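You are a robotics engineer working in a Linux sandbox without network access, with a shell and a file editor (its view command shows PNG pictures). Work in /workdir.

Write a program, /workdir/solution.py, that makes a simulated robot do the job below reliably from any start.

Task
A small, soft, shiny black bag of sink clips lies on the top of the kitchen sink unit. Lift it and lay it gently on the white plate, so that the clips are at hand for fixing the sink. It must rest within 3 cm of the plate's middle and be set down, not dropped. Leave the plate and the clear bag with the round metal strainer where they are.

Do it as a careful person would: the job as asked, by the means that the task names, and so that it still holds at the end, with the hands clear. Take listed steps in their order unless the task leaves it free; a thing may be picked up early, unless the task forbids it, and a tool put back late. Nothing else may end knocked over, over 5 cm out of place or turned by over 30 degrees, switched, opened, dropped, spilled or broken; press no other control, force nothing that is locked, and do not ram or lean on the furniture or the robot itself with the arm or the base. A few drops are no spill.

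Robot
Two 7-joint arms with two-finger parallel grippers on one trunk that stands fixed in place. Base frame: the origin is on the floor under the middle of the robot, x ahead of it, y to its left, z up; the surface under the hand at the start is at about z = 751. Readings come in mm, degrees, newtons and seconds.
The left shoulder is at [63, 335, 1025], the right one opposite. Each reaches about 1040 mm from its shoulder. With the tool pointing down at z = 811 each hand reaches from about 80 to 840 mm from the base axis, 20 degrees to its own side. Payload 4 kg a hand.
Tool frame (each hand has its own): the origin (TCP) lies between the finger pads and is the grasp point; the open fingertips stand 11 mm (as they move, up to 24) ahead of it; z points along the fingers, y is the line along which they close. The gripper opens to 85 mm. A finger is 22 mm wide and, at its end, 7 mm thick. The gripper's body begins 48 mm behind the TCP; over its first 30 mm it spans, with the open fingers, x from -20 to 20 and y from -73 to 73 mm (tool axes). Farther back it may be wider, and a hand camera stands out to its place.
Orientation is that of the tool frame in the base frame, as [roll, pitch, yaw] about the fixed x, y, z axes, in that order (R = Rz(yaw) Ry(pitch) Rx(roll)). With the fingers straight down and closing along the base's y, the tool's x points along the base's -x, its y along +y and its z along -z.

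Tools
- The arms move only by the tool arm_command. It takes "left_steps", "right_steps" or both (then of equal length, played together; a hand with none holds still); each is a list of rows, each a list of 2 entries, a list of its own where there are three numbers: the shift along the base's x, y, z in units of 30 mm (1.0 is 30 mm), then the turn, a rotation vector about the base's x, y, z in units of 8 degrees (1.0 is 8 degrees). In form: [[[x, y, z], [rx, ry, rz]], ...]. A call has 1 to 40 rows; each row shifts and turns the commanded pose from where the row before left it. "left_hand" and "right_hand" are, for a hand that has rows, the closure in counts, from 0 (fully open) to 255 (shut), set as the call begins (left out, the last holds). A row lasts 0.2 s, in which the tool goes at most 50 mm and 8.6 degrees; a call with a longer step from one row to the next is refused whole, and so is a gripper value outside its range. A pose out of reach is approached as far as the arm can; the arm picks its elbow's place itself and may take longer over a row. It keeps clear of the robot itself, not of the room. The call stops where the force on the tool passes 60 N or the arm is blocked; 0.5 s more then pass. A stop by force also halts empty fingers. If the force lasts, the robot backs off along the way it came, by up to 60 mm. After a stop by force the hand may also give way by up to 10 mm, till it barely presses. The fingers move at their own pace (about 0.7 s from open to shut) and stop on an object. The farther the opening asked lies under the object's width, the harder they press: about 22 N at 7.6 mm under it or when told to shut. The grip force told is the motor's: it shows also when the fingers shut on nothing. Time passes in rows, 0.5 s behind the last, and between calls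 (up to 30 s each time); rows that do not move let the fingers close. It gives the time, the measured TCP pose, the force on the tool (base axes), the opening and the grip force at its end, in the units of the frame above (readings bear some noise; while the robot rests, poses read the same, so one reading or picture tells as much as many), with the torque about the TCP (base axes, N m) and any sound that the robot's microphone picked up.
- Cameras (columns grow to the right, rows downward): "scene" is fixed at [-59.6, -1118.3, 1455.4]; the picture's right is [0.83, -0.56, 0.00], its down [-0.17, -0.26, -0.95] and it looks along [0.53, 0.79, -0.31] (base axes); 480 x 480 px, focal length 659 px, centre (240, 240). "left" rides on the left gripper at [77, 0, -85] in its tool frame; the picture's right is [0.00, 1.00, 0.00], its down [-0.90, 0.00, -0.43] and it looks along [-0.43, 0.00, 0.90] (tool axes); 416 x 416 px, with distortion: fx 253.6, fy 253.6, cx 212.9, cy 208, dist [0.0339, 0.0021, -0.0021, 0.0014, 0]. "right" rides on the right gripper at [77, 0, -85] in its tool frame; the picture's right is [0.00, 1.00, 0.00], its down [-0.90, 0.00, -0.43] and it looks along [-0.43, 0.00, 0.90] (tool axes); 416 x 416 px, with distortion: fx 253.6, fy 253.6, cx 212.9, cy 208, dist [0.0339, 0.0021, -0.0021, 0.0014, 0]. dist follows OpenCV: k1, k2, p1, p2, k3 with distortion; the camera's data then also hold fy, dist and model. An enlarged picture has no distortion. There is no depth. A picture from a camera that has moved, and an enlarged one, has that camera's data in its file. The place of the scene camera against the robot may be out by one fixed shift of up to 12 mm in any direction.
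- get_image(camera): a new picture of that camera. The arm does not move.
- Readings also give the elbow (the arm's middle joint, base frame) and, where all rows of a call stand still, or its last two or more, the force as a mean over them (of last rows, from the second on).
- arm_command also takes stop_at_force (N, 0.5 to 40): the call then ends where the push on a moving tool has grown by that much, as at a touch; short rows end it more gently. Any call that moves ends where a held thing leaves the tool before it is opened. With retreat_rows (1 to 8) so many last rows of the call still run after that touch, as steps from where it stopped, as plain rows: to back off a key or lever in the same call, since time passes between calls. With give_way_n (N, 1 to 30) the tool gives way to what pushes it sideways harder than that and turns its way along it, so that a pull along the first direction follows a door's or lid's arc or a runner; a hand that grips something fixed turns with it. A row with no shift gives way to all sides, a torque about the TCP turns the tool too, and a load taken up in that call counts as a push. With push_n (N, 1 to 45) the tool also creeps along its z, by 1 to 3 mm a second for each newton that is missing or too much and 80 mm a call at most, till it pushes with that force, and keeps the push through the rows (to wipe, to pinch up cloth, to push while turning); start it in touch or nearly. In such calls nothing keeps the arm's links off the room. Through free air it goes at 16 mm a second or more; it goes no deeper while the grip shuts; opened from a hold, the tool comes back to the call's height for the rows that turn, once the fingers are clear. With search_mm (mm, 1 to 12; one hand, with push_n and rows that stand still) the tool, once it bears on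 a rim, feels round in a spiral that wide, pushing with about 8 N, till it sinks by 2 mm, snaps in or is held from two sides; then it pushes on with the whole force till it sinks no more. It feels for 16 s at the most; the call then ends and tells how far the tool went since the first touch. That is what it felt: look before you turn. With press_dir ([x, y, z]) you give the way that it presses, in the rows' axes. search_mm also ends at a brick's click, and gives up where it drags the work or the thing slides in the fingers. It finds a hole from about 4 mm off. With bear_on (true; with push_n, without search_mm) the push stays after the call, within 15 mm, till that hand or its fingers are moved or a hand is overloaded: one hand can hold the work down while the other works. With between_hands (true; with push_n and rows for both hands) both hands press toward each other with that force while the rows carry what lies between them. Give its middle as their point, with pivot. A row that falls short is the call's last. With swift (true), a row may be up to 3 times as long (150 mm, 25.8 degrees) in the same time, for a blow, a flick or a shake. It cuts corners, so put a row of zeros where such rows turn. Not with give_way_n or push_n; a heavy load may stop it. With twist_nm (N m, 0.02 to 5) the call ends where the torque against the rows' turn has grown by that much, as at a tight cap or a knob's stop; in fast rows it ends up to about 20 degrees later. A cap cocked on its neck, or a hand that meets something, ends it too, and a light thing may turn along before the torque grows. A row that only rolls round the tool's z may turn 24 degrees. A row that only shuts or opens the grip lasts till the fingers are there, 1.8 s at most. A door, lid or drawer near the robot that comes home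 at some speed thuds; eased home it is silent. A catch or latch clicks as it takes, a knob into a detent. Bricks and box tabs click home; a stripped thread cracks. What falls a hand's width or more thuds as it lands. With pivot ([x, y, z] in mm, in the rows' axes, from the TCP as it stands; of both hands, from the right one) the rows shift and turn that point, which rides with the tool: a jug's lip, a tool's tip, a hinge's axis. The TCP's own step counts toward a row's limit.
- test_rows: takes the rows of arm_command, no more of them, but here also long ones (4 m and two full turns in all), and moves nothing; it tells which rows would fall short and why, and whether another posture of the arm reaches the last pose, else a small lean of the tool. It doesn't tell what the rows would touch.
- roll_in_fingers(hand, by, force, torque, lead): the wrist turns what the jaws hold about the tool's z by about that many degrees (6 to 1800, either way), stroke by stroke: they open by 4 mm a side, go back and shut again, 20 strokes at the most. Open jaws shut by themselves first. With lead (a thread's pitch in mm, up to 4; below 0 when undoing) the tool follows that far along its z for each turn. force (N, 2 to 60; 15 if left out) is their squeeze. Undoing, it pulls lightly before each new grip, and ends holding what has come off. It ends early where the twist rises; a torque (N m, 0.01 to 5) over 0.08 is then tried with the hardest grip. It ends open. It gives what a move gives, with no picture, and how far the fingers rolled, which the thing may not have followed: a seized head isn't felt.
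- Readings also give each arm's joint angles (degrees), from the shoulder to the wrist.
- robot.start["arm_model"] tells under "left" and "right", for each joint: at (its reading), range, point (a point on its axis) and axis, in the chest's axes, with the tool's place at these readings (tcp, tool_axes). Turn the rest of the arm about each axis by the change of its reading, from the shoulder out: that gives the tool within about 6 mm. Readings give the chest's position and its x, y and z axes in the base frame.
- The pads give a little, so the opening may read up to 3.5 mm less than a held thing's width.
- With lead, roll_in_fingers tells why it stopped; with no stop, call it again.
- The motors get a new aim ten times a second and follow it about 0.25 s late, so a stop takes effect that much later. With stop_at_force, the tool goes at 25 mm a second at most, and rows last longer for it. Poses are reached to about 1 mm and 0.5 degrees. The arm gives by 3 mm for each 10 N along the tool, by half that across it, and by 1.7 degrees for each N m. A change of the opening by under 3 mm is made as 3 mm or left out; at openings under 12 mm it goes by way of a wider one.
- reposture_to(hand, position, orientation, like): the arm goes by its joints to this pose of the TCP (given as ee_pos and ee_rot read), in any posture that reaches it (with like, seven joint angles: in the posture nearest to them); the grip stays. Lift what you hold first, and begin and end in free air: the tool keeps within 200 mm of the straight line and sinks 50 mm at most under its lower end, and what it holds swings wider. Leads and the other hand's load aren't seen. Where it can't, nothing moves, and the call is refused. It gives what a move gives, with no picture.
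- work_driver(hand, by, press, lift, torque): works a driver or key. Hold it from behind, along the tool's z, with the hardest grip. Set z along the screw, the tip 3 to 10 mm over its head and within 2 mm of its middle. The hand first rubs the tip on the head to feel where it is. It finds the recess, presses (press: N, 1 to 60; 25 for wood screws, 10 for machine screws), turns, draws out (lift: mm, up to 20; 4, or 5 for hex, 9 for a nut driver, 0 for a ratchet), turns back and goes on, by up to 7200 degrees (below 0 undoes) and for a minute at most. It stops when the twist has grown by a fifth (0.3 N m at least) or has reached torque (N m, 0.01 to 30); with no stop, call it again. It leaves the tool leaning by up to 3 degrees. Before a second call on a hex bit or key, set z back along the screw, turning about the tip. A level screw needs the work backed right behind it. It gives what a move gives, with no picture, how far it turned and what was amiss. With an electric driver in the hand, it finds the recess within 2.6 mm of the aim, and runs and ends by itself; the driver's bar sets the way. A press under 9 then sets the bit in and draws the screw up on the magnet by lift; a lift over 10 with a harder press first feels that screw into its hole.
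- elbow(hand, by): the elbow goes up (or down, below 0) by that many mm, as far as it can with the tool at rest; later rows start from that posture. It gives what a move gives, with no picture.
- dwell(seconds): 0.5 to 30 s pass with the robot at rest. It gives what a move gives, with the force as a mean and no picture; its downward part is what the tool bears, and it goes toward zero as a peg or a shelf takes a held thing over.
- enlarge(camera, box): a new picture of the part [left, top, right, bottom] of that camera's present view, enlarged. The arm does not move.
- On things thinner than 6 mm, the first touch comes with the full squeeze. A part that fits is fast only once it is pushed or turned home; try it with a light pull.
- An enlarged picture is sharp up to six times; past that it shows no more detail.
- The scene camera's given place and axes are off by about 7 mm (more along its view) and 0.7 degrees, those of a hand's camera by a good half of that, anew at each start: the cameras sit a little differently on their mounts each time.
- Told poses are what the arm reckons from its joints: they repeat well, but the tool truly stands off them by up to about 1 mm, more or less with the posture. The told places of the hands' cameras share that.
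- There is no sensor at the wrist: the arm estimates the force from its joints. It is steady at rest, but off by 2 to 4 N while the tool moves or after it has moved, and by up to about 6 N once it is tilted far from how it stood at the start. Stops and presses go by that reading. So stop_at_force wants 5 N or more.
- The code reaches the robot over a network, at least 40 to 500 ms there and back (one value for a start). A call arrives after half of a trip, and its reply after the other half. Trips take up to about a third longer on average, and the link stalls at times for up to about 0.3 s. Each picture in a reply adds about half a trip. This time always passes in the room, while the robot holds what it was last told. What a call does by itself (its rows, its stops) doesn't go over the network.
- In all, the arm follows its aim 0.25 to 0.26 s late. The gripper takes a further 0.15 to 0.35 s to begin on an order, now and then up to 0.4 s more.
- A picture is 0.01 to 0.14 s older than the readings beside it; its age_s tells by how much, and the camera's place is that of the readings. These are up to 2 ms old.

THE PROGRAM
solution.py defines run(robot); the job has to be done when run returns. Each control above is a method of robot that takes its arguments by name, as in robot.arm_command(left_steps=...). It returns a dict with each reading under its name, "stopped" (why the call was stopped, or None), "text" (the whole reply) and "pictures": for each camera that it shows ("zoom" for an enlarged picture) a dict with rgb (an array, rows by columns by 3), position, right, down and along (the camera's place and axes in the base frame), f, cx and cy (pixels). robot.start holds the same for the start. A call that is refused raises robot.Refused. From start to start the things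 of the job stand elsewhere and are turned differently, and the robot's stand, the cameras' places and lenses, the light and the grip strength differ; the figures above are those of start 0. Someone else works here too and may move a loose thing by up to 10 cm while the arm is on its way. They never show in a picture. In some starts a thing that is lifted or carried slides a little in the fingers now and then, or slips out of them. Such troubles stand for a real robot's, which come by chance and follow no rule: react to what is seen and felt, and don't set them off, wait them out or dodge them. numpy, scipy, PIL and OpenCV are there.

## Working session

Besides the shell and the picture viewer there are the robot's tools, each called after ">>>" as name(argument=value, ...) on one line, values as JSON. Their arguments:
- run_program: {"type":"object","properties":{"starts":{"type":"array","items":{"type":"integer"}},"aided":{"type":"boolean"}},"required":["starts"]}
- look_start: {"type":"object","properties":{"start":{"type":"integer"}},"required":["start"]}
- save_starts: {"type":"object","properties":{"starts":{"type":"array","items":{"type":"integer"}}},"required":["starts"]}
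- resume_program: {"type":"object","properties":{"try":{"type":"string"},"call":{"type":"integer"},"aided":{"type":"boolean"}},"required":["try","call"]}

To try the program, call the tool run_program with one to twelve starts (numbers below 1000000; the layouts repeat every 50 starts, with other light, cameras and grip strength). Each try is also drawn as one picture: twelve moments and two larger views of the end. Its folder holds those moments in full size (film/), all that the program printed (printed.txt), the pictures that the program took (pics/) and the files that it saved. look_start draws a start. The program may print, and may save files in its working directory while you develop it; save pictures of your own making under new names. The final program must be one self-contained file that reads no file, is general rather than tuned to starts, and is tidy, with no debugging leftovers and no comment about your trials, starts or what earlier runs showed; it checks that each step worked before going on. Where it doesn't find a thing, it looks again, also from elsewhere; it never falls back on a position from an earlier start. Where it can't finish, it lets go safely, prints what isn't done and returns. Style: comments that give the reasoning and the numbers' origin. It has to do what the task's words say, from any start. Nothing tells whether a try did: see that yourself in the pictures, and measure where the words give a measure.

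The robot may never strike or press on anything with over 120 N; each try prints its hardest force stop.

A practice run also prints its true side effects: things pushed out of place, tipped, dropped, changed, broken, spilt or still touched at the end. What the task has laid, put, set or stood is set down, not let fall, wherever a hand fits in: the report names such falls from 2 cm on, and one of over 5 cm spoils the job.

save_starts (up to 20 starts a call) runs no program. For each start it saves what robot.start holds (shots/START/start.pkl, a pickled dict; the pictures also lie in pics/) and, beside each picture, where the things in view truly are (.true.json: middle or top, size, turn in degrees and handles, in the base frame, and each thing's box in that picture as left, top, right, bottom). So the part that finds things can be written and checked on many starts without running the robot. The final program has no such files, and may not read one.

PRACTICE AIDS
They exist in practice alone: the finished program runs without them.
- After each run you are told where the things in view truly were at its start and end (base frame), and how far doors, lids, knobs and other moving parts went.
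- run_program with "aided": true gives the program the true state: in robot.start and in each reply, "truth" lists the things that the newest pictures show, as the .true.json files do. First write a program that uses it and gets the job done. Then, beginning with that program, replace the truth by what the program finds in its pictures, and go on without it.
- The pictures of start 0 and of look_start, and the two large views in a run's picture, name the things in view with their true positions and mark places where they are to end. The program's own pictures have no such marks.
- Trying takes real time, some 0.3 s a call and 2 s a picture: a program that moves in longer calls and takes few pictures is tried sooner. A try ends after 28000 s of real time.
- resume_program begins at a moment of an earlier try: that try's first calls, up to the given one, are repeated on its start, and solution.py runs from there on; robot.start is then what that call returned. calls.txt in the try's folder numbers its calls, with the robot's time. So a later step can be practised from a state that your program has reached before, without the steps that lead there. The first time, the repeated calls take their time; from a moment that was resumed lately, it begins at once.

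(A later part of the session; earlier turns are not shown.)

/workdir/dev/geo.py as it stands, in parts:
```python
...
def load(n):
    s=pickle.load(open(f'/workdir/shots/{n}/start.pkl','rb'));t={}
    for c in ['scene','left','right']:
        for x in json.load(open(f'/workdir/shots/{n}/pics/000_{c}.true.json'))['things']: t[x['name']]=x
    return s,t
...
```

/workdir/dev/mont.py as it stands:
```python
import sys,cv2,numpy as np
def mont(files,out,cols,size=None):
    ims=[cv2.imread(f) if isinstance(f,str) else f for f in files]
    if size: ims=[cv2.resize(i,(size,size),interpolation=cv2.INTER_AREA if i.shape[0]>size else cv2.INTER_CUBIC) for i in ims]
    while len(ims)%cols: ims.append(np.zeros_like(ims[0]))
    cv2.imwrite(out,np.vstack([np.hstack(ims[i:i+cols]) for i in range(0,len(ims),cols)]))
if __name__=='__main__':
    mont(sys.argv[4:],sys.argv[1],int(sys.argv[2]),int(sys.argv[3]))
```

>>> run_program(starts=[0,1,2,4,5,6,7,8,9,10,11,18], aided=true)

```text
start 0: the program ran to its end; ended at 41 s after 26 calls; force stops 0; side effects: none; picture: runs/004_start0/film.png
truly, at the start (base frame, mm): sink clip pack middle [674.0, 297.0, 947.0]; side plate middle [594.0, -336.0, 927.0], turned -128.0 degrees; strainer kit bag middle [420.0, 320.0, 935.0]; bagged sink strainer middle [420.0, 320.0, 928.0], turned -90.0 degrees
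truly, at the end (base frame, mm): sink clip pack middle [593.0, -338.0, 949.0]; side plate middle [594.0, -336.0, 927.0], turned -128.0 degrees
rview 2.9 | [349.6, -329.9, 1200.0] F [-0.9, 1.1, -0.4] w 85.3 0.0 el [44.0, -363.1, 1444.1] bag [674.0, 297.0, 947.0] 978.0 pl [594.0, -336.0, 927.0]  
rpark 5.2 | [298.2, -467.9, 1176.7] F [0.1, 0.2, -0.5] w 85.3 0.0 el [59.2, -612.0, 1338.0] bag [674.0, 297.0, 947.0] 978.0 pl [594.0, -336.0, 927.0]  
ready 6.8 | [329.9, 200.4, 1129.4] F [2.8, -0.1, 2.2] w 85.3 0.0 el [49.1, 341.1, 1445.0] bag [674.0, 297.0, 947.0] 978.0 pl [594.0, -336.0, 927.0]  
roll 10.6 | [330.5, 200.3, 1129.9] F [-0.2, -0.2, -0.2] w 85.3 0.1 el [48.0, 340.0, 1445.1] bag [674.0, 297.0, 947.0] 978.0 pl [594.0, -336.0, 927.0]  
survey 12.5 | [470.1, 259.5, 1080.6] F [-0.3, 1.5, 1.6] w 85.3 0.0 el [-12.1, 361.0, 1438.1] bag [674.0, 297.0, 947.0] 978.0 pl [594.0, -336.0, 927.0]  
yaw -13.344450989740352 tilt 36
hover 15.9 | [653.8, 297.0, 1033.3] F [0.1, -0.3, 2.0] w 85.3 0.1 el [195.2, 330.2, 1423.0] bag [674.0, 297.0, 947.0] 978.0 pl [594.0, -336.0, 927.0]  
over 17.8 | [673.9, 297.1, 1002.2] F [-2.6, 1.8, 1.0] w 85.3 0.1 el [225.2, 333.1, 1411.9] bag [674.0, 297.0, 947.0] 978.0 pl [594.0, -336.0, 927.0]  
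down 20.8 | [673.9, 296.7, 944.6] F [-0.4, 1.2, 2.4] w 85.3 0.0 el [255.9, 346.0, 1397.1] bag [675.0, 297.0, 944.0] 974.0 pl [594.0, -336.0, 927.0]  
close 23.1 | [674.5, 298.2, 953.9] F [-1.2, 1.1, 8.4] w 43.9 13.0 el [250.1, 344.2, 1399.8] bag [680.0, 298.0, 950.0] 987.0 pl [594.0, -336.0, 927.0]  
lift 25.2 | [673.8, 297.3, 1011.5] F [0.2, -1.3, -0.6] w 42.1 9.3 el [221.9, 332.9, 1413.0] bag [679.0, 296.0, 1004.0] 1044.0 pl [594.0, -336.0, 927.0]  
carry 31.4 | [593.5, -334.4, 1011.5] F [-0.2, 0.0, 1.0] w 42.5 9.9 el [281.1, 51.0, 1250.0] bag [596.0, -339.0, 1005.0] 1044.0 pl [594.0, -336.0, 927.0]  
lower 35.4 | [592.8, -335.0, 964.7] F [0.2, -2.0, 3.1] w 42.8 10.9 el [280.1, 49.8, 1248.9] bag [596.0, -340.0, 959.0] 998.0 pl [594.0, -336.0, 927.0] stopped in row 15 (left hand): the force on the tool changed by as much as was asked; the  
open 38.4 | [593.0, -334.7, 958.2] F [-0.4, -1.7, 3.4] w 85.3 0.0 el [281.9, 48.8, 1244.8] bag [594.0, -338.0, 949.0] 977.0 pl [594.0, -336.0, 927.0]  
up 41.0 | [584.7, -325.7, 1054.1] F [-0.6, 0.8, 2.2] w 85.3 0.0 el [276.1, 58.9, 1264.0] bag [593.0, -338.0, 949.0] 977.0 pl [594.0, -336.0, 927.0]

start 1: the program ran to its end; ended at 42 s after 26 calls; force stops 0; side effects: none; picture: runs/004_start1/film.png
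truly, at the start (base frame, mm): sink clip pack middle [674.0, 347.0, 947.0]; side plate middle [409.0, -300.0, 927.0], turned 175.0 degrees; strainer kit bag middle [420.0, 370.0, 935.0]; bagged sink strainer middle [420.0, 370.0, 928.0], turned -90.0 degrees
truly, at the end (base frame, mm): sink clip pack middle [406.0, -304.0, 948.0]; side plate middle [409.0, -300.0, 927.0], turned 175.0 degrees
rview 2.3 | [350.0, -329.7, 1200.1] F [0.4, -0.9, 0.4] w 85.1 0.1 el [45.1, -363.0, 1444.0] bag [674.0, 347.0, 947.0] 978.0 pl [409.0, -300.0, 927.0]  
rpark 4.8 | [299.1, -468.3, 1177.0] F [-0.3, -1.6, 0.5] w 85.1 0.1 el [61.1, -611.9, 1338.0] bag [674.0, 347.0, 947.0] 978.0 pl [409.0, -300.0, 927.0]  
ready 6.4 | [329.9, 200.3, 1129.7] F [-0.7, -1.8, 1.4] w 85.1 0.1 el [46.8, 339.0, 1444.9] bag [674.0, 347.0, 947.0] 978.0 pl [409.0, -300.0, 927.0]  
roll 10.4 | [329.8, 199.8, 1130.1] F [-1.6, 0.0, 0.2] w 85.1 0.0 el [48.0, 337.9, 1444.9] bag [674.0, 347.0, 947.0] 978.0 pl [409.0, -300.0, 927.0]  
survey 12.5 | [470.3, 259.7, 1080.2] F [-1.4, 0.4, 1.5] w 85.1 0.0 el [-16.0, 345.1, 1438.0] bag [674.0, 347.0, 947.0] 978.0 pl [409.0, -300.0, 927.0]  
yaw -13.344450989740352 tilt 35
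hover 15.4 | [654.6, 347.6, 1032.4] F [-0.2, 0.2, -1.1] w 85.1 0.0 el [201.8, 346.1, 1421.0] bag [674.0, 347.0, 947.0] 978.0 pl [409.0, -300.0, 927.0]  
over 16.9 | [674.1, 347.1, 1003.1] F [-1.4, -1.3, -0.4] w 85.1 0.1 el [229.0, 350.0, 1409.9] bag [674.0, 347.0, 947.0] 978.0 pl [409.0, -300.0, 927.0]  
down 20.1 | [673.9, 346.8, 944.3] F [-1.0, -1.1, 1.7] w 85.1 0.1 el [256.8, 366.0, 1395.1] bag [674.0, 347.0, 947.0] 978.0 pl [409.0, -300.0, 927.0]  
close 22.2 | [675.4, 347.0, 955.0] F [-1.9, -0.1, 6.2] w 42.0 13.7 el [251.9, 364.1, 1398.0] bag [679.0, 349.0, 950.0] 988.0 pl [409.0, -300.0, 927.0]  
lift 24.4 | [674.2, 346.8, 1011.9] F [0.2, 0.1, -2.0] w 40.7 10.3 el [225.9, 351.0, 1411.0] bag [678.0, 347.0, 1003.0] 1043.0 pl [409.0, -300.0, 927.0]  
carry 31.6 | [407.5, -299.7, 1011.0] F [-0.5, 1.6, -1.6] w 40.7 10.1 el [182.0, 118.0, 1367.0] bag [410.0, -303.0, 1002.0] 1042.0 pl [409.0, -300.0, 927.0]  
lower 35.2 | [408.2, -299.4, 969.1] F [-1.8, 0.9, 1.9] w 41.1 10.9 el [191.0, 108.0, 1357.9] bag [410.0, -302.0, 961.0] 1001.0 pl [409.0, -300.0, 927.0] stopped in row 13 (left hand): the force on the tool changed by as much as was asked; the  
open 38.3 | [408.3, -299.5, 965.3] F [-1.2, 0.8, 0.6] w 85.1 0.1 el [190.9, 107.0, 1356.0] bag [407.0, -304.0, 948.0] 981.0 pl [409.0, -300.0, 927.0]  
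up 41.1 | [398.8, -291.0, 1057.6] F [-0.3, -0.1, 0.3] w 85.1 0.0 el [172.0, 137.0, 1382.0] bag [406.0, -304.0, 948.0] 982.0 pl [409.0, -300.0, 927.0]

start 2: the program ran to its end; ended at 42 s after 26 calls; force stops 0; side effects: none; picture: runs/004_start2/film.png
truly, at the start (base frame, mm): sink clip pack middle [624.0, 297.0, 947.0]; side plate middle [464.0, -355.0, 927.0], turned 165.0 degrees; strainer kit bag middle [370.0, 320.0, 935.0]; bagged sink strainer middle [370.0, 320.0, 928.0], turned -90.0 degrees
truly, at the end (base frame, mm): sink clip pack middle [464.0, -355.0, 948.0]; side plate middle [464.0, -355.0, 927.0], turned 165.0 degrees
rview 2.4 | [349.5, -329.9, 1199.5] F [-1.3, 0.7, 1.3] w 85.1 0.0 el [44.0, -362.9, 1444.1] bag [624.0, 297.0, 947.0] 978.0 pl [464.0, -355.0, 927.0]  
rpark 4.9 | [298.5, -467.9, 1176.9] F [-0.3, 0.2, 1.5] w 85.1 0.1 el [62.0, -611.9, 1336.9] bag [624.0, 297.0, 947.0] 978.0 pl [464.0, -355.0, 927.0]  
ready 6.6 | [330.0, 200.6, 1129.8] F [0.2, -0.1, -0.7] w 85.1 0.1 el [49.0, 342.0, 1445.1] bag [624.0, 297.0, 947.0] 978.0 pl [464.0, -355.0, 927.0]  
roll 10.5 | [330.4, 200.6, 1129.7] F [0.3, 0.2, -1.4] w 85.1 0.1 el [48.8, 340.2, 1444.9] bag [624.0, 297.0, 947.0] 978.0 pl [464.0, -355.0, 927.0]  
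survey 12.5 | [469.4, 259.4, 1080.9] F [0.3, -0.4, 0.2] w 85.1 0.1 el [-11.0, 364.9, 1438.0] bag [624.0, 297.0, 947.0] 978.0 pl [464.0, -355.0, 927.0]  
yaw -13.344450989740352 tilt 35
hover 15.3 | [604.0, 296.5, 1031.7] F [1.1, -0.8, 0.0] w 85.1 0.1 el [156.3, 310.0, 1434.1] bag [624.0, 297.0, 947.0] 978.0 pl [464.0, -355.0, 927.0]  
over 16.6 | [624.1, 297.6, 1002.0] F [-0.3, -0.1, 0.0] w 85.1 0.1 el [187.9, 308.1, 1425.0] bag [624.0, 297.0, 947.0] 978.0 pl [464.0, -355.0, 927.0]  
down 19.8 | [623.9, 297.5, 944.8] F [1.6, 0.2, -0.3] w 85.1 0.1 el [222.0, 324.0, 1413.1] bag [623.0, 298.0, 944.0] 973.0 pl [464.0, -355.0, 927.0]  
close 22.1 | [624.7, 297.3, 955.3] F [0.2, 0.0, 6.6] w 41.6 15.2 el [215.0, 319.0, 1415.9] bag [628.0, 298.0, 949.0] 987.0 pl [464.0, -355.0, 927.0]  
lift 24.2 | [623.6, 296.8, 1011.9] F [1.2, -0.6, -2.5] w 40.9 10.2 el [183.1, 307.1, 1427.0] bag [627.0, 297.0, 1002.0] 1041.0 pl [464.0, -355.0, 927.0]  
carry 31.3 | [464.3, -353.4, 1011.3] F [0.2, 0.1, 0.4] w 40.9 9.8 el [199.1, 56.9, 1312.9] bag [466.0, -356.0, 1001.0] 1040.0 pl [464.0, -355.0, 927.0]  
lower 35.2 | [464.4, -354.1, 967.3] F [-0.4, -0.6, 2.7] w 41.2 11.5 el [201.9, 50.0, 1305.1] bag [466.0, -356.0, 959.0] 997.0 pl [464.0, -355.0, 927.0] stopped in row 14 (left hand): the force on the tool changed by as much as was asked; the  
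open 38.5 | [464.3, -353.4, 960.6] F [0.5, -0.9, 1.3] w 85.1 0.1 el [202.9, 49.0, 1303.1] bag [464.0, -354.0, 949.0] 977.0 pl [464.0, -355.0, 927.0]  
up 41.2 | [454.1, -344.4, 1055.3] F [0.9, 0.1, -0.4] w 85.1 0.1 el [190.1, 70.2, 1330.0] bag [464.0, -355.0, 948.0] 976.0 pl [464.0, -355.0, 927.0]

start 4: the program ran to its end; ended at 43 s after 26 calls; force stops 0; side effects: none; picture: runs/004_start4/film.png
truly, at the start (base frame, mm): sink clip pack middle [674.0, 347.0, 947.0]; side plate middle [464.0, -300.0, 927.0], turned -176.0 degrees; strainer kit bag middle [420.0, 370.0, 935.0]; bagged sink strainer middle [420.0, 370.0, 928.0], turned -90.0 degrees
truly, at the end (base frame, mm): sink clip pack middle [466.0, -303.0, 949.0]; side plate middle [464.0, -300.0, 927.0], turned -176.0 degrees
rview 2.8 | [350.1, -330.4, 1200.6] F [-0.5, -0.4, 0.0] w 85.3 0.0 el [79.8, -468.9, 1421.9] bag [674.0, 347.0, 947.0] 978.0 pl [464.0, -300.0, 927.0]  
rpark 4.8 | [298.6, -467.9, 1177.6] F [-0.7, -0.5, -0.1] w 85.3 0.1 el [60.0, -611.0, 1338.1] bag [674.0, 347.0, 947.0] 978.0 pl [464.0, -300.0, 927.0]  
ready 6.6 | [329.4, 200.4, 1130.1] F [0.5, -2.7, 0.6] w 85.3 0.0 el [48.0, 340.8, 1445.0] bag [674.0, 347.0, 947.0] 978.0 pl [464.0, -300.0, 927.0]  
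roll 10.5 | [330.0, 200.4, 1130.3] F [-0.7, -2.1, -0.6] w 85.3 0.0 el [47.9, 340.0, 1445.0] bag [674.0, 347.0, 947.0] 978.0 pl [464.0, -300.0, 927.0]  
survey 12.7 | [470.0, 258.9, 1080.7] F [-1.3, -3.3, -0.4] w 85.3 0.0 el [-13.0, 360.1, 1438.0] bag [674.0, 347.0, 947.0] 978.0 pl [464.0, -300.0, 927.0]  
yaw -13.091893064346849 tilt 35
hover 15.7 | [653.8, 347.0, 1032.5] F [-1.1, -2.1, -1.4] w 85.3 0.1 el [203.1, 330.1, 1421.0] bag [674.0, 347.0, 947.0] 978.0 pl [464.0, -300.0, 927.0]  
over 17.1 | [674.8, 346.9, 1002.6] F [-1.3, -1.9, 0.1] w 85.3 0.0 el [232.0, 333.0, 1409.0] bag [674.0, 347.0, 947.0] 978.0 pl [464.0, -300.0, 927.0]  
down 20.3 | [673.5, 346.9, 944.4] F [-0.3, -3.0, 0.5] w 85.3 0.0 el [257.8, 350.0, 1395.0] bag [674.0, 347.0, 947.0] 978.0 pl [464.0, -300.0, 927.0]  
close 23.0 | [674.9, 347.2, 955.1] F [-1.6, -2.1, 4.1] w 41.6 14.1 el [254.1, 346.9, 1398.1] bag [680.0, 349.0, 951.0] 988.0 pl [464.0, -300.0, 927.0]  
lift 25.2 | [674.1, 346.6, 1012.0] F [-0.1, -2.8, -3.4] w 40.5 10.0 el [228.1, 334.0, 1411.0] bag [680.0, 347.0, 1004.0] 1042.0 pl [464.0, -300.0, 927.0]  
carry 32.2 | [463.7, -300.2, 1011.8] F [1.0, 0.7, -2.9] w 40.5 10.0 el [191.1, 97.0, 1349.0] bag [468.0, -304.0, 1004.0] 1042.0 pl [464.0, -300.0, 927.0]  
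lower 36.1 | [463.6, -300.5, 967.4] F [-0.9, -0.5, 0.0] w 40.7 11.2 el [197.9, 87.0, 1339.0] bag [468.0, -304.0, 961.0] 998.0 pl [464.0, -300.0, 927.0] stopped in row 14 (left hand): the force on the tool changed by as much as was asked; the  
open 39.2 | [464.0, -299.8, 962.3] F [0.5, -1.1, -1.5] w 85.3 0.1 el [199.9, 86.1, 1338.0] bag [466.0, -303.0, 949.0] 977.0 pl [464.0, -300.0, 927.0]  
up 41.9 | [453.9, -288.5, 1056.4] F [0.6, -1.4, -1.3] w 85.3 0.1 el [179.9, 114.8, 1366.1] bag [466.0, -303.0, 949.0] 976.0 pl [464.0, -300.0, 927.0]

start 5: the program ran to its end; ended at 38 s after 26 calls; force stops 0; side effects: none; picture: runs/004_start5/film.png
truly, at the start (base frame, mm): sink clip pack middle [674.0, 347.0, 947.0]; side plate middle [665.0, -315.0, 927.0], turned 65.0 degrees; strainer kit bag middle [420.0, 370.0, 935.0]; bagged sink strainer middle [420.0, 370.0, 928.0], turned -90.0 degrees
truly, at the end (base frame, mm): sink clip pack middle [667.0, -316.0, 949.0]; side plate middle [665.0, -315.0, 927.0], turned 65.0 degrees
rview 3.5 | [349.8, -329.0, 1200.1] F [-0.2, -1.0, 1.3] w 85.1 0.1 el [80.1, -467.8, 1422.2] bag [674.0, 347.0, 947.0] 978.0 pl [665.0, -315.0, 927.0]  
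rpark 5.4 | [298.4, -467.9, 1176.7] F [0.0, 1.3, 3.2] w 85.1 0.1 el [60.0, -611.8, 1338.1] bag [674.0, 347.0, 947.0] 978.0 pl [665.0, -315.0, 927.0]  
ready 6.7 | [329.8, 199.7, 1129.9] F [-1.3, -0.8, 0.7] w 85.1 0.1 el [41.0, 327.0, 1445.2] bag [674.0, 347.0, 947.0] 978.0 pl [665.0, -315.0, 927.0]  
roll 9.9 | [330.2, 199.8, 1130.2] F [-1.0, 0.6, -0.5] w 85.1 0.0 el [30.0, 120.1, 1388.1] bag [674.0, 347.0, 947.0] 978.0 pl [665.0, -315.0, 927.0]  
survey 11.8 | [470.1, 260.5, 1079.9] F [0.2, -0.6, -1.2] w 85.1 0.1 el [-14.8, 116.9, 1379.9] bag [674.0, 347.0, 947.0] 978.0 pl [665.0, -315.0, 927.0]  
yaw -13.344450989740352 tilt 42
hover 13.9 | [653.8, 346.3, 1031.6] F [-0.6, -1.5, -1.0] w 85.1 0.1 el [245.2, 186.2, 1374.0] bag [674.0, 347.0, 947.0] 978.0 pl [665.0, -315.0, 927.0]  
over 15.0 | [674.4, 347.3, 1002.0] F [-0.5, -0.5, -1.0] w 85.1 0.0 el [275.0, 183.0, 1355.1] bag [674.0, 347.0, 947.0] 978.0 pl [665.0, -315.0, 927.0]  
down 18.0 | [674.4, 347.4, 944.8] F [-0.2, -0.7, -1.0] w 85.1 0.1 el [304.0, 181.0, 1334.2] bag [674.0, 347.0, 946.0] 976.0 pl [665.0, -315.0, 927.0]  
close 20.2 | [674.7, 347.2, 954.2] F [-0.7, -1.9, 4.5] w 42.2 14.0 el [300.0, 183.0, 1337.8] bag [679.0, 349.0, 950.0] 987.0 pl [665.0, -315.0, 927.0]  
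lift 22.2 | [674.5, 347.3, 1011.9] F [-0.1, -1.7, -4.8] w 41.2 11.1 el [271.1, 185.8, 1359.0] bag [679.0, 347.0, 1004.0] 1042.0 pl [665.0, -315.0, 927.0]  
carry 28.6 | [666.6, -314.3, 1011.2] F [0.4, -1.7, -3.3] w 41.2 10.6 el [258.8, -2.2, 1191.0] bag [670.0, -316.0, 1004.0] 1041.0 pl [665.0, -315.0, 927.0]  
lower 32.1 | [666.0, -314.5, 966.4] F [0.7, -1.3, 0.0] w 41.6 11.7 el [250.0, -14.0, 1177.1] bag [669.0, -316.0, 960.0] 997.0 pl [665.0, -315.0, 927.0] stopped in row 14 (left hand): the force on the tool changed by as much as was asked; the  
open 34.8 | [666.3, -314.1, 961.7] F [0.5, -1.1, -2.1] w 85.1 0.1 el [249.0, -15.0, 1175.1] bag [667.0, -316.0, 949.0] 976.0 pl [665.0, -315.0, 927.0]  
up 37.3 | [655.6, -305.3, 1055.9] F [-0.2, -0.6, -0.6] w 85.1 0.0 el [256.0, 7.1, 1211.0] bag [667.0, -316.0, 949.0] 976.0 pl [665.0, -315.0, 927.0]

start 6: the program ran to its end; ended at 42 s after 26 calls; force stops 0; side effects: none; picture: runs/004_start6/film.png
truly, at the start (base frame, mm): sink clip pack middle [624.0, 297.0, 947.0]; side plate middle [542.0, -335.0, 927.0], turned -58.0 degrees; strainer kit bag middle [370.0, 320.0, 935.0]; bagged sink strainer middle [370.0, 320.0, 928.0], turned -90.0 degrees
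truly, at the end (base frame, mm): sink clip pack middle [542.0, -337.0, 949.0]; side plate middle [542.0, -335.0, 927.0], turned -58.0 degrees
rview 2.7 | [349.5, -329.7, 1199.7] F [-1.2, -2.7, -1.0] w 85.1 0.1 el [44.2, -362.0, 1444.0] bag [624.0, 297.0, 947.0] 978.0 pl [542.0, -335.0, 927.0]  
rpark 5.1 | [298.8, -467.9, 1176.6] F [-2.4, -1.6, 0.7] w 85.1 0.0 el [60.9, -612.1, 1336.9] bag [624.0, 297.0, 947.0] 978.0 pl [542.0, -335.0, 927.0]  
ready 7.0 | [329.2, 201.2, 1130.1] F [0.7, 0.7, 0.4] w 85.1 0.1 el [48.1, 342.1, 1444.9] bag [624.0, 297.0, 947.0] 978.0 pl [542.0, -335.0, 927.0]  
roll 11.0 | [329.7, 201.0, 1129.7] F [-0.1, -0.4, -0.9] w 85.1 0.0 el [49.1, 340.1, 1445.1] bag [624.0, 297.0, 947.0] 978.0 pl [542.0, -335.0, 927.0]  
survey 13.2 | [469.3, 260.6, 1080.1] F [-1.2, 1.6, 0.0] w 85.1 0.0 el [-12.0, 365.0, 1437.9] bag [624.0, 297.0, 947.0] 978.0 pl [542.0, -335.0, 927.0]  
yaw -13.344450989740352 tilt 35
hover 16.0 | [603.7, 297.4, 1032.4] F [-0.5, 0.4, 1.7] w 85.1 0.1 el [154.8, 313.9, 1434.1] bag [624.0, 297.0, 947.0] 978.0 pl [542.0, -335.0, 927.0]  
over 17.4 | [623.8, 296.5, 1002.5] F [0.2, 1.4, 2.3] w 85.1 0.1 el [186.8, 311.9, 1424.9] bag [624.0, 297.0, 947.0] 978.0 pl [542.0, -335.0, 927.0]  
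down 20.4 | [623.8, 296.8, 944.7] F [-1.2, 0.6, 0.1] w 85.1 0.1 el [222.0, 327.1, 1413.2] bag [624.0, 297.0, 947.0] 978.0 pl [542.0, -335.0, 927.0]  
close 23.2 | [623.9, 297.5, 954.3] F [-0.8, 1.4, 6.2] w 43.1 13.0 el [215.0, 324.0, 1416.1] bag [629.0, 298.0, 950.0] 986.0 pl [542.0, -335.0, 927.0]  
lift 25.3 | [623.5, 297.7, 1012.2] F [-0.8, 0.8, -1.7] w 41.2 10.2 el [183.0, 313.0, 1426.8] bag [628.0, 298.0, 1004.0] 1041.0 pl [542.0, -335.0, 927.0]  
carry 31.7 | [541.0, -334.6, 1012.1] F [-1.0, 1.2, -0.4] w 41.2 10.8 el [238.1, 52.2, 1285.9] bag [545.0, -337.0, 1004.0] 1041.0 pl [542.0, -335.0, 927.0]  
lower 35.6 | [540.3, -335.0, 965.4] F [-1.9, 0.7, 3.6] w 41.7 11.9 el [239.9, 47.1, 1279.0] bag [544.0, -337.0, 959.0] 996.0 pl [542.0, -335.0, 927.0] stopped in row 15 (left hand): the force on the tool changed by as much as was asked; the  
open 38.9 | [540.2, -334.9, 959.4] F [-1.1, 0.9, 0.2] w 85.1 0.1 el [239.9, 46.0, 1277.9] bag [542.0, -337.0, 948.0] 975.0 pl [542.0, -335.0, 927.0]  
up 41.6 | [532.5, -324.8, 1055.3] F [-0.9, 1.3, 0.3] w 85.1 0.1 el [230.8, 64.0, 1302.0] bag [542.0, -337.0, 949.0] 976.0 pl [542.0, -335.0, 927.0]

start 7: the program ran to its end; ended at 53 s after 26 calls; force stops 0; side effects: none; picture: runs/004_start7/film.png
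truly, at the start (base frame, mm): sink clip pack middle [724.0, 347.0, 947.0]; side plate middle [488.0, -311.0, 927.0], turned -180.0 degrees; strainer kit bag middle [470.0, 370.0, 935.0]; bagged sink strainer middle [470.0, 370.0, 928.0], turned -90.0 degrees
truly, at the end (base frame, mm): sink clip pack middle [487.0, -314.0, 949.0]; side plate middle [488.0, -311.0, 927.0], turned -180.0 degrees
rview 3.4 | [349.8, -329.7, 1199.9] F [0.4, 0.5, 0.4] w 85.2 0.1 el [78.1, -465.0, 1422.9] bag [724.0, 347.0, 947.0] 978.0 pl [488.0, -311.0, 927.0]  
rpark 6.2 | [298.3, -468.3, 1177.3] F [0.5, 1.4, -1.1] w 85.2 0.1 el [61.0, -612.1, 1338.1] bag [724.0, 347.0, 947.0] 978.0 pl [488.0, -311.0, 927.0]  
ready 8.7 | [329.3, 200.4, 1129.8] F [1.7, -0.6, 1.3] w 85.2 0.0 el [49.0, 342.0, 1445.1] bag [724.0, 347.0, 947.0] 978.0 pl [488.0, -311.0, 927.0]  
roll 13.0 | [330.1, 200.4, 1129.9] F [1.1, 0.8, -0.2] w 85.2 0.0 el [49.0, 340.0, 1445.1] bag [724.0, 347.0, 947.0] 978.0 pl [488.0, -311.0, 927.0]  
survey 15.2 | [469.7, 260.1, 1080.0] F [0.9, -0.6, 1.6] w 85.2 0.0 el [-10.0, 365.0, 1438.1] bag [724.0, 347.0, 947.0] 978.0 pl [488.0, -311.0, 927.0]  
yaw -13.344450989740352 tilt 35
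hover 19.8 | [703.1, 345.9, 1033.1] F [0.7, 0.7, 1.4] w 85.2 0.1 el [243.1, 334.9, 1404.0] bag [724.0, 347.0, 947.0] 978.0 pl [488.0, -311.0, 927.0]  
over 22.6 | [723.4, 346.4, 1002.4] F [1.6, 0.2, 1.1] w 85.2 0.1 el [269.8, 338.1, 1389.0] bag [724.0, 347.0, 947.0] 978.0 pl [488.0, -311.0, 927.0]  
down 26.0 | [723.8, 346.7, 944.0] F [0.5, -0.5, 3.1] w 85.2 0.1 el [293.1, 352.1, 1373.9] bag [724.0, 347.0, 946.0] 978.0 pl [488.0, -311.0, 927.0]  
close 28.8 | [724.6, 347.8, 954.7] F [0.9, 0.8, 5.5] w 40.8 15.0 el [288.0, 349.8, 1378.0] bag [728.0, 349.0, 951.0] 989.0 pl [488.0, -311.0, 927.0]  
lift 31.2 | [723.4, 346.7, 1011.4] F [-0.3, -0.1, -0.9] w 40.4 11.5 el [266.0, 339.2, 1390.9] bag [727.0, 347.0, 1004.0] 1043.0 pl [488.0, -311.0, 927.0]  
carry 39.2 | [489.4, -310.2, 1011.1] F [0.2, 0.8, -0.5] w 40.4 11.4 el [207.2, 83.1, 1331.9] bag [492.0, -313.0, 1004.0] 1042.0 pl [488.0, -311.0, 927.0]  
lower 43.7 | [488.2, -311.7, 967.1] F [1.4, 0.3, 3.4] w 40.4 12.1 el [213.0, 76.1, 1323.0] bag [491.0, -314.0, 961.0] 999.0 pl [488.0, -311.0, 927.0] stopped in row 14 (left hand): the force on the tool changed by as much as was asked; the  
open 47.8 | [488.8, -310.8, 961.1] F [0.4, -1.0, 1.9] w 85.2 0.2 el [214.2, 74.9, 1321.8] bag [488.0, -313.0, 949.0] 978.0 pl [488.0, -311.0, 927.0]  
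up 51.1 | [477.9, -299.8, 1056.0] F [1.5, 0.1, 0.5] w 85.2 0.0 el [196.0, 100.0, 1349.9] bag [487.0, -314.0, 949.0] 977.0 pl [488.0, -311.0, 927.0]

start 8: the program ran to its end; ended at 37 s after 26 calls; force stops 0; side effects: none; picture: runs/004_start8/film.png
truly, at the start (base frame, mm): sink clip pack middle [624.0, 347.0, 947.0]; side plate middle [474.0, -317.0, 927.0], turned -153.0 degrees; strainer kit bag middle [370.0, 370.0, 935.0]; bagged sink strainer middle [370.0, 370.0, 928.0], turned -90.0 degrees
truly, at the end (base frame, mm): sink clip pack middle [472.0, -320.0, 948.0]; side plate middle [474.0, -317.0, 927.0], turned -153.0 degrees
rview 2.3 | [349.5, -329.5, 1200.1] F [2.3, 0.8, -0.7] w 85.3 0.0 el [45.1, -363.0, 1444.0] bag [624.0, 347.0, 947.0] 978.0 pl [474.0, -317.0, 927.0]  
rpark 4.3 | [298.8, -468.1, 1176.9] F [1.3, 2.9, 0.1] w 85.3 0.0 el [61.0, -611.8, 1337.0] bag [624.0, 347.0, 947.0] 978.0 pl [474.0, -317.0, 927.0]  
ready 5.5 | [329.9, 200.5, 1129.6] F [3.3, 3.0, 2.7] w 85.3 0.1 el [46.2, 335.9, 1445.0] bag [624.0, 347.0, 947.0] 978.0 pl [474.0, -317.0, 927.0]  
roll 9.4 | [329.4, 199.7, 1130.1] F [-1.5, 1.9, -0.5] w 85.3 0.0 el [46.2, 335.9, 1445.0] bag [624.0, 347.0, 947.0] 978.0 pl [474.0, -317.0, 927.0]  
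survey 11.3 | [469.7, 259.2, 1080.9] F [-0.6, 3.2, 0.1] w 85.3 0.1 el [-23.0, 328.2, 1437.1] bag [624.0, 347.0, 947.0] 978.0 pl [474.0, -317.0, 927.0]  
yaw -13.091893064346849 tilt 35
hover 13.6 | [603.5, 347.0, 1032.5] F [-0.8, 3.0, 0.7] w 85.3 0.0 el [156.1, 353.1, 1434.0] bag [624.0, 347.0, 947.0] 978.0 pl [474.0, -317.0, 927.0]  
over 14.8 | [624.0, 346.7, 1002.1] F [-2.1, 5.2, 0.8] w 85.3 0.0 el [188.2, 359.2, 1424.9] bag [624.0, 347.0, 947.0] 978.0 pl [474.0, -317.0, 927.0]  
down 17.8 | [623.7, 347.2, 944.0] F [-1.3, 2.5, 1.6] w 85.3 0.1 el [220.0, 379.1, 1411.0] bag [624.0, 347.0, 947.0] 978.0 pl [474.0, -317.0, 927.0]  
close 19.6 | [624.6, 347.5, 955.3] F [-1.4, 3.3, 6.1] w 40.7 14.8 el [213.0, 375.0, 1413.9] bag [629.0, 349.0, 951.0] 989.0 pl [474.0, -317.0, 927.0]  
lift 21.6 | [623.0, 346.9, 1011.6] F [-1.1, 1.7, -1.9] w 40.0 11.2 el [182.0, 358.0, 1426.0] bag [627.0, 347.0, 1003.0] 1043.0 pl [474.0, -317.0, 927.0]  
carry 28.2 | [472.6, -316.5, 1011.0] F [-0.6, 2.2, -1.1] w 40.0 10.9 el [221.0, 95.9, 1335.0] bag [475.0, -319.0, 1002.0] 1042.0 pl [474.0, -317.0, 927.0]  
lower 31.7 | [472.4, -317.1, 967.4] F [0.6, 1.8, 2.3] w 40.0 11.4 el [227.0, 88.0, 1326.2] bag [475.0, -320.0, 960.0] 999.0 pl [474.0, -317.0, 927.0] stopped in row 14 (left hand): the force on the tool changed by as much as was asked; the  
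open 34.3 | [472.0, -316.9, 962.5] F [0.1, 1.8, 1.2] w 85.3 0.0 el [226.7, 87.0, 1325.0] bag [473.0, -320.0, 949.0] 977.0 pl [474.0, -317.0, 927.0]  
up 37.1 | [464.5, -306.4, 1057.4] F [-0.3, 3.5, 0.3] w 85.3 0.2 el [211.1, 112.0, 1352.0] bag [472.0, -320.0, 948.0] 976.0 pl [474.0, -317.0, 927.0]

start 9: the program ran to its end; ended at 37 s after 26 calls; force stops 0; side effects: none; picture: runs/004_start9/film.png
truly, at the start (base frame, mm): sink clip pack middle [724.0, 347.0, 947.0]; side plate middle [493.0, -303.0, 927.0], turned -155.0 degrees; strainer kit bag middle [470.0, 370.0, 935.0]; bagged sink strainer middle [470.0, 370.0, 928.0], turned -90.0 degrees
truly, at the end (base frame, mm): sink clip pack middle [494.0, -305.0, 948.0]; side plate middle [493.0, -303.0, 927.0], turned -155.0 degrees
rview 2.4 | [349.4, -330.6, 1199.5] F [0.0, -0.5, -0.1] w 85.1 0.0 el [43.8, -364.0, 1444.2] bag [724.0, 347.0, 947.0] 978.0 pl [493.0, -303.0, 927.0]  
rpark 4.3 | [299.6, -468.2, 1177.1] F [-0.2, 0.3, -0.2] w 85.1 0.0 el [62.0, -612.1, 1336.9] bag [724.0, 347.0, 947.0] 978.0 pl [493.0, -303.0, 927.0]  
ready 5.3 | [329.6, 200.5, 1129.7] F [0.5, 0.4, 3.2] w 85.1 0.1 el [47.9, 342.0, 1445.0] bag [724.0, 347.0, 947.0] 978.0 pl [493.0, -303.0, 927.0]  
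roll 9.1 | [330.1, 200.5, 1129.7] F [0.0, 1.5, 0.2] w 85.1 0.1 el [49.0, 340.1, 1444.8] bag [724.0, 347.0, 947.0] 978.0 pl [493.0, -303.0, 927.0]  
survey 11.0 | [469.5, 259.1, 1080.4] F [2.4, 2.9, 0.9] w 85.1 0.0 el [-11.1, 361.9, 1438.0] bag [724.0, 347.0, 947.0] 978.0 pl [493.0, -303.0, 927.0]  
yaw -13.344450989740352 tilt 35
hover 13.7 | [704.3, 346.2, 1032.1] F [1.5, 1.3, 1.2] w 85.1 0.1 el [243.9, 341.0, 1403.0] bag [724.0, 347.0, 947.0] 978.0 pl [493.0, -303.0, 927.0]  
over 14.7 | [723.8, 346.7, 1002.7] F [2.0, 0.3, 0.7] w 85.1 0.0 el [269.0, 345.0, 1390.0] bag [724.0, 347.0, 947.0] 978.0 pl [493.0, -303.0, 927.0]  
down 17.7 | [723.7, 347.1, 944.0] F [1.7, 1.7, 3.1] w 85.1 0.0 el [292.0, 359.0, 1374.2] bag [724.0, 347.0, 946.0] 977.0 pl [493.0, -303.0, 927.0]  
close 19.9 | [724.1, 347.0, 955.2] F [1.7, 2.2, 6.9] w 41.2 15.0 el [286.9, 354.2, 1378.1] bag [729.0, 348.0, 950.0] 987.0 pl [493.0, -303.0, 927.0]  
lift 21.8 | [724.0, 346.9, 1011.1] F [2.1, 2.0, -1.0] w 40.3 11.0 el [266.0, 343.1, 1392.0] bag [729.0, 347.0, 1002.0] 1040.0 pl [493.0, -303.0, 927.0]  
carry 28.2 | [494.0, -303.4, 1010.6] F [1.5, 0.6, -0.8] w 40.3 10.5 el [210.0, 88.9, 1336.1] bag [498.0, -306.0, 1002.0] 1039.0 pl [493.0, -303.0, 927.0]  
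lower 31.5 | [493.5, -302.8, 968.7] F [-0.1, 0.1, 2.7] w 40.9 11.8 el [215.8, 82.0, 1326.9] bag [497.0, -306.0, 961.0] 998.0 pl [493.0, -303.0, 927.0] stopped in row 13 (left hand): the force on the tool changed by as much as was asked; the  
open 34.0 | [494.0, -302.7, 963.8] F [1.4, 0.2, 1.5] w 85.1 0.0 el [217.9, 80.9, 1325.0] bag [494.0, -305.0, 948.0] 975.0 pl [493.0, -303.0, 927.0]  
up 36.6 | [483.0, -292.4, 1056.6] F [0.4, -0.6, -0.5] w 85.1 0.1 el [199.0, 106.1, 1352.9] bag [494.0, -305.0, 948.0] 975.0 pl [493.0, -303.0, 927.0]

start 10: the program ran to its end; ended at 39 s after 26 calls; force stops 0; side effects: none; picture: runs/004_start10/film.png
truly, at the start (base frame, mm): sink clip pack middle [624.0, 397.0, 947.0]; side plate middle [354.0, -221.0, 927.0], turned 8.0 degrees; strainer kit bag middle [370.0, 420.0, 935.0]; bagged sink strainer middle [370.0, 420.0, 928.0], turned -90.0 degrees
truly, at the end (base frame, mm): sink clip pack middle [354.0, -224.0, 950.0]; side plate middle [354.0, -221.0, 927.0], turned 8.0 degrees
rview 2.7 | [349.7, -330.0, 1199.9] F [-0.1, -0.3, 1.5] w 85.3 0.0 el [43.8, -362.0, 1444.0] bag [624.0, 397.0, 947.0] 978.0 pl [354.0, -221.0, 927.0]  
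rpark 4.9 | [299.4, -467.6, 1177.7] F [0.5, 1.5, -0.4] w 85.3 0.1 el [62.1, -611.0, 1338.1] bag [624.0, 397.0, 947.0] 978.0 pl [354.0, -221.0, 927.0]  
ready 6.0 | [329.4, 200.5, 1129.3] F [1.4, -1.2, 1.2] w 85.3 0.1 el [46.0, 337.0, 1445.0] bag [624.0, 397.0, 947.0] 978.0 pl [354.0, -221.0, 927.0]  
roll 9.8 | [329.7, 200.6, 1129.6] F [1.1, -1.8, 1.0] w 85.3 0.1 el [44.9, 335.9, 1444.9] bag [624.0, 397.0, 947.0] 978.0 pl [354.0, -221.0, 927.0]  
survey 11.8 | [469.5, 260.2, 1080.3] F [0.0, 0.2, 0.2] w 85.3 0.1 el [-22.9, 328.0, 1437.0] bag [624.0, 397.0, 947.0] 978.0 pl [354.0, -221.0, 927.0]  
yaw -13.344450989740352 tilt 35
hover 15.1 | [603.2, 396.5, 1032.9] F [0.9, -0.7, -0.4] w 85.3 0.0 el [164.1, 354.9, 1431.8] bag [624.0, 397.0, 947.0] 978.0 pl [354.0, -221.0, 927.0]  
over 16.9 | [623.5, 397.0, 1002.8] F [-0.2, -0.2, 1.5] w 85.3 0.0 el [194.1, 363.0, 1422.0] bag [624.0, 397.0, 947.0] 978.0 pl [354.0, -221.0, 927.0]  
down 19.9 | [623.3, 397.5, 945.0] F [0.5, -2.0, 0.3] w 85.3 0.0 el [223.1, 385.0, 1409.1] bag [624.0, 398.0, 947.0] 978.0 pl [354.0, -221.0, 927.0]  
close 22.1 | [624.7, 397.8, 955.1] F [0.4, -2.7, 3.8] w 41.2 15.1 el [217.9, 380.0, 1411.9] bag [630.0, 399.0, 952.0] 989.0 pl [354.0, -221.0, 927.0]  
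lift 24.1 | [623.1, 397.6, 1011.4] F [-1.2, -2.1, -3.4] w 40.3 11.9 el [190.0, 361.9, 1423.8] bag [628.0, 398.0, 1005.0] 1044.0 pl [354.0, -221.0, 927.0]  
carry 30.4 | [354.5, -220.7, 1011.1] F [1.4, -1.5, -1.8] w 40.3 11.2 el [152.2, 188.0, 1410.1] bag [358.0, -224.0, 1004.0] 1043.0 pl [354.0, -221.0, 927.0]  
lower 33.8 | [353.5, -221.4, 967.8] F [-1.3, -2.4, 2.1] w 40.3 12.2 el [160.9, 169.9, 1400.0] bag [357.0, -225.0, 962.0] 1000.0 pl [354.0, -221.0, 927.0] stopped in row 14 (left hand): the force on the tool changed by as much as was asked; the  
open 36.2 | [353.1, -221.0, 962.6] F [0.2, -1.4, 0.2] w 84.7 0.0 el [162.1, 168.0, 1399.2] bag [354.0, -224.0, 949.0] 981.0 pl [354.0, -221.0, 927.0]  
up 38.9 | [344.2, -211.3, 1055.9] F [0.3, -2.0, -0.1] w 84.7 0.0 el [137.1, 211.9, 1421.1] bag [354.0, -224.0, 950.0] 981.0 pl [354.0, -221.0, 927.0]

start 11: the program ran to its end; ended at 39 s after 26 calls; force stops 0; side effects: none; picture: runs/004_start11/film.png
truly, at the start (base frame, mm): sink clip pack middle [624.0, 347.0, 947.0]; side plate middle [328.0, -288.0, 927.0], turned -57.0 degrees; strainer kit bag middle [370.0, 370.0, 935.0]; bagged sink strainer middle [370.0, 370.0, 928.0], turned -90.0 degrees
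truly, at the end (base frame, mm): sink clip pack middle [327.0, -289.0, 948.0]; side plate middle [328.0, -288.0, 927.0], turned -57.0 degrees
rview 3.0 | [349.7, -329.7, 1200.5] F [0.3, 1.3, 1.0] w 85.3 0.0 el [45.0, -361.1, 1444.0] bag [624.0, 347.0, 947.0] 978.0 pl [328.0, -288.0, 927.0]  
rpark 5.2 | [299.2, -467.7, 1177.1] F [-0.2, 0.4, -1.2] w 85.3 0.1 el [60.2, -610.9, 1338.1] bag [624.0, 347.0, 947.0] 978.0 pl [328.0, -288.0, 927.0]  
ready 6.8 | [329.2, 200.4, 1130.0] F [-1.5, 0.1, -0.4] w 85.3 0.1 el [46.0, 340.0, 1445.1] bag [624.0, 347.0, 947.0] 978.0 pl [328.0, -288.0, 927.0]  
roll 10.6 | [330.0, 200.0, 1129.9] F [-1.7, -0.6, -0.8] w 85.3 0.1 el [49.9, 337.9, 1444.8] bag [624.0, 347.0, 947.0] 978.0 pl [328.0, -288.0, 927.0]  
survey 12.5 | [469.8, 259.5, 1079.8] F [-2.2, 0.8, -1.6] w 85.3 0.0 el [-15.0, 351.0, 1437.8] bag [624.0, 347.0, 947.0] 978.0 pl [328.0, -288.0, 927.0]  
yaw -13.344450989740352 tilt 35
hover 15.4 | [603.8, 347.8, 1032.4] F [-1.0, 0.7, -2.7] w 85.3 0.0 el [160.0, 330.2, 1433.0] bag [624.0, 347.0, 947.0] 978.0 pl [328.0, -288.0, 927.0]  
over 16.6 | [623.8, 347.3, 1002.0] F [-1.7, 0.5, 0.0] w 85.3 0.1 el [192.0, 332.9, 1424.1] bag [624.0, 347.0, 947.0] 978.0 pl [328.0, -288.0, 927.0]  
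down 19.6 | [623.2, 346.6, 943.9] F [-0.8, -0.9, -1.0] w 85.3 0.1 el [223.9, 349.9, 1411.8] bag [623.0, 346.0, 943.0] 972.0 pl [328.0, -288.0, 927.0]  
close 21.5 | [624.0, 347.1, 954.8] F [-1.6, 0.6, 5.5] w 41.2 16.8 el [217.0, 348.0, 1415.0] bag [629.0, 348.0, 949.0] 987.0 pl [328.0, -288.0, 927.0]  
lift 23.5 | [623.3, 347.2, 1011.9] F [-0.7, 0.7, -2.9] w 40.7 10.4 el [186.0, 333.0, 1426.1] bag [628.0, 348.0, 1002.0] 1040.0 pl [328.0, -288.0, 927.0]  
carry 30.4 | [328.4, -287.9, 1011.6] F [0.6, 0.2, -3.4] w 40.7 10.2 el [145.0, 140.2, 1390.0] bag [332.0, -291.0, 1002.0] 1040.0 pl [328.0, -288.0, 927.0]  
lower 33.9 | [327.4, -288.6, 967.9] F [-1.0, -0.6, 0.3] w 40.7 12.0 el [151.6, 125.1, 1380.0] bag [331.0, -291.0, 960.0] 997.0 pl [328.0, -288.0, 927.0] stopped in row 14 (left hand): the force on the tool changed by as much as was asked; the  
open 36.5 | [327.2, -288.3, 962.6] F [-1.9, -0.6, -0.6] w 85.3 0.0 el [153.0, 123.0, 1379.0] bag [327.0, -289.0, 948.0] 976.0 pl [328.0, -288.0, 927.0]  
up 39.1 | [318.1, -277.2, 1056.3] F [-1.1, -0.7, -0.1] w 85.3 0.0 el [134.0, 163.0, 1404.0] bag [327.0, -289.0, 948.0] 976.0 pl [328.0, -288.0, 927.0]

start 18: the program ran to its end; ended at 47 s after 26 calls; force stops 0; side effects: none; picture: runs/004_start18/film.png
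truly, at the start (base frame, mm): sink clip pack middle [774.0, 347.0, 947.0]; side plate middle [561.0, -301.0, 927.0], turned 112.0 degrees; strainer kit bag middle [520.0, 370.0, 935.0]; bagged sink strainer middle [520.0, 370.0, 928.0], turned -90.0 degrees
truly, at the end (base frame, mm): sink clip pack middle [562.0, -302.0, 949.0]; side plate middle [561.0, -301.0, 927.0], turned 112.0 degrees
rview 2.5 | [349.8, -330.5, 1199.6] F [1.6, -0.8, 0.6] w 85.2 0.0 el [44.1, -364.2, 1444.0] bag [774.0, 347.0, 947.0] 978.0 pl [561.0, -301.0, 927.0]  
rpark 5.4 | [299.3, -468.0, 1176.5] F [2.2, -0.3, -0.4] w 85.2 0.1 el [61.0, -612.0, 1337.1] bag [774.0, 347.0, 947.0] 978.0 pl [561.0, -301.0, 927.0]  
ready 7.3 | [330.0, 200.1, 1130.1] F [-0.2, -1.2, 1.0] w 85.2 0.0 el [45.9, 336.9, 1445.1] bag [774.0, 347.0, 947.0] 978.0 pl [561.0, -301.0, 927.0]  
roll 11.4 | [330.4, 200.5, 1130.2] F [-0.8, -0.1, 0.5] w 85.2 0.0 el [48.0, 336.0, 1445.0] bag [774.0, 347.0, 947.0] 978.0 pl [561.0, -301.0, 927.0]  
survey 13.7 | [469.7, 259.1, 1080.7] F [-2.1, 0.1, 0.9] w 85.2 0.0 el [-21.9, 331.1, 1437.9] bag [774.0, 347.0, 947.0] 978.0 pl [561.0, -301.0, 927.0]  
yaw -13.344450989740352 tilt 35
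hover 16.9 | [754.5, 347.8, 1032.1] F [-1.6, 0.3, 0.8] w 85.2 0.1 el [281.8, 390.9, 1377.0] bag [774.0, 347.0, 947.0] 978.0 pl [561.0, -301.0, 927.0]  
over 18.9 | [773.8, 346.9, 1002.4] F [-1.2, 0.0, 0.2] w 85.2 0.1 el [305.2, 393.0, 1361.2] bag [774.0, 347.0, 947.0] 978.0 pl [561.0, -301.0, 927.0]  
down 22.3 | [773.9, 347.1, 944.7] F [-1.8, -1.9, 0.7] w 85.2 0.1 el [324.0, 400.1, 1344.9] bag [774.0, 347.0, 947.0] 978.0 pl [561.0, -301.0, 927.0]  
close 24.8 | [774.5, 347.4, 955.3] F [-1.2, -0.3, 5.4] w 41.6 14.5 el [319.0, 398.1, 1349.1] bag [778.0, 348.0, 951.0] 989.0 pl [561.0, -301.0, 927.0]  
lift 27.1 | [773.6, 347.4, 1011.9] F [-0.9, -0.8, -1.7] w 41.6 10.6 el [302.0, 392.0, 1364.1] bag [777.0, 348.0, 1005.0] 1043.0 pl [561.0, -301.0, 927.0]  
carry 34.8 | [560.8, -299.3, 1011.6] F [-3.3, -1.3, -4.1] w 41.2 10.7 el [276.1, 100.0, 1302.8] bag [563.0, -301.0, 1004.0] 1043.0 pl [561.0, -301.0, 927.0]  
lower 39.2 | [561.4, -299.8, 965.6] F [-3.7, -0.4, 0.8] w 42.0 11.3 el [282.0, 94.9, 1294.1] bag [564.0, -301.0, 960.0] 998.0 pl [561.0, -301.0, 927.0] stopped in row 14 (left hand): the force on the tool changed by as much as was asked; the  
open 42.9 | [560.8, -299.2, 959.6] F [-1.3, -2.2, -2.0] w 85.2 0.0 el [281.9, 93.9, 1292.8] bag [563.0, -301.0, 949.0] 978.0 pl [561.0, -301.0, 927.0]  
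up 45.8 | [551.2, -290.2, 1055.4] F [-2.0, -0.3, -0.3] w 85.2 0.1 el [265.9, 111.1, 1320.0] bag [562.0, -302.0, 949.0] 977.0 pl [561.0, -301.0, 927.0]
```

```bash
cd /workdir; cat > dev/logs.py <<'E'
import pickle,glob,numpy as np,cv2,sys
sys.path.insert(0,'/workdir/dev')
from mont import mont
def pics(d):
    L=pickle.load(open(d+'/log.pkl','rb')); T={}; out=[]
    for tag,o in L:
        for x in o.get('truth',[]) or []: T[x['name']]=x
        for c,p in o.get('pictures',{}).items(): out.append((tag,c,p,dict(T),o))
    return out
E
python3 - <<'E'
import sys; sys.path.insert(0,'dev')
from logs import *
ims=[]
for n in (0,2,5,10,18):
    for tag,c,p,T,o in pics(f'runs/004_start{n}'):
        if (tag,c) in [('rview','right'),('rpark','right'),('survey','left'),('hover','left'),('carry','left'),('up','left')]: ims.append(p['rgb'][...,::-1])
mont(ims,'dev/m1.png',6,320)
ims=[]
for d in sorted(glob.glob('runs/004_*')):
    for tag,c,p,T,o in pics(d):
        if c=='zoom': ims.append(p['rgb'][...,::-1])
mont(ims,'dev/m2.png',6,260)
E
```

```text
(no output)
```

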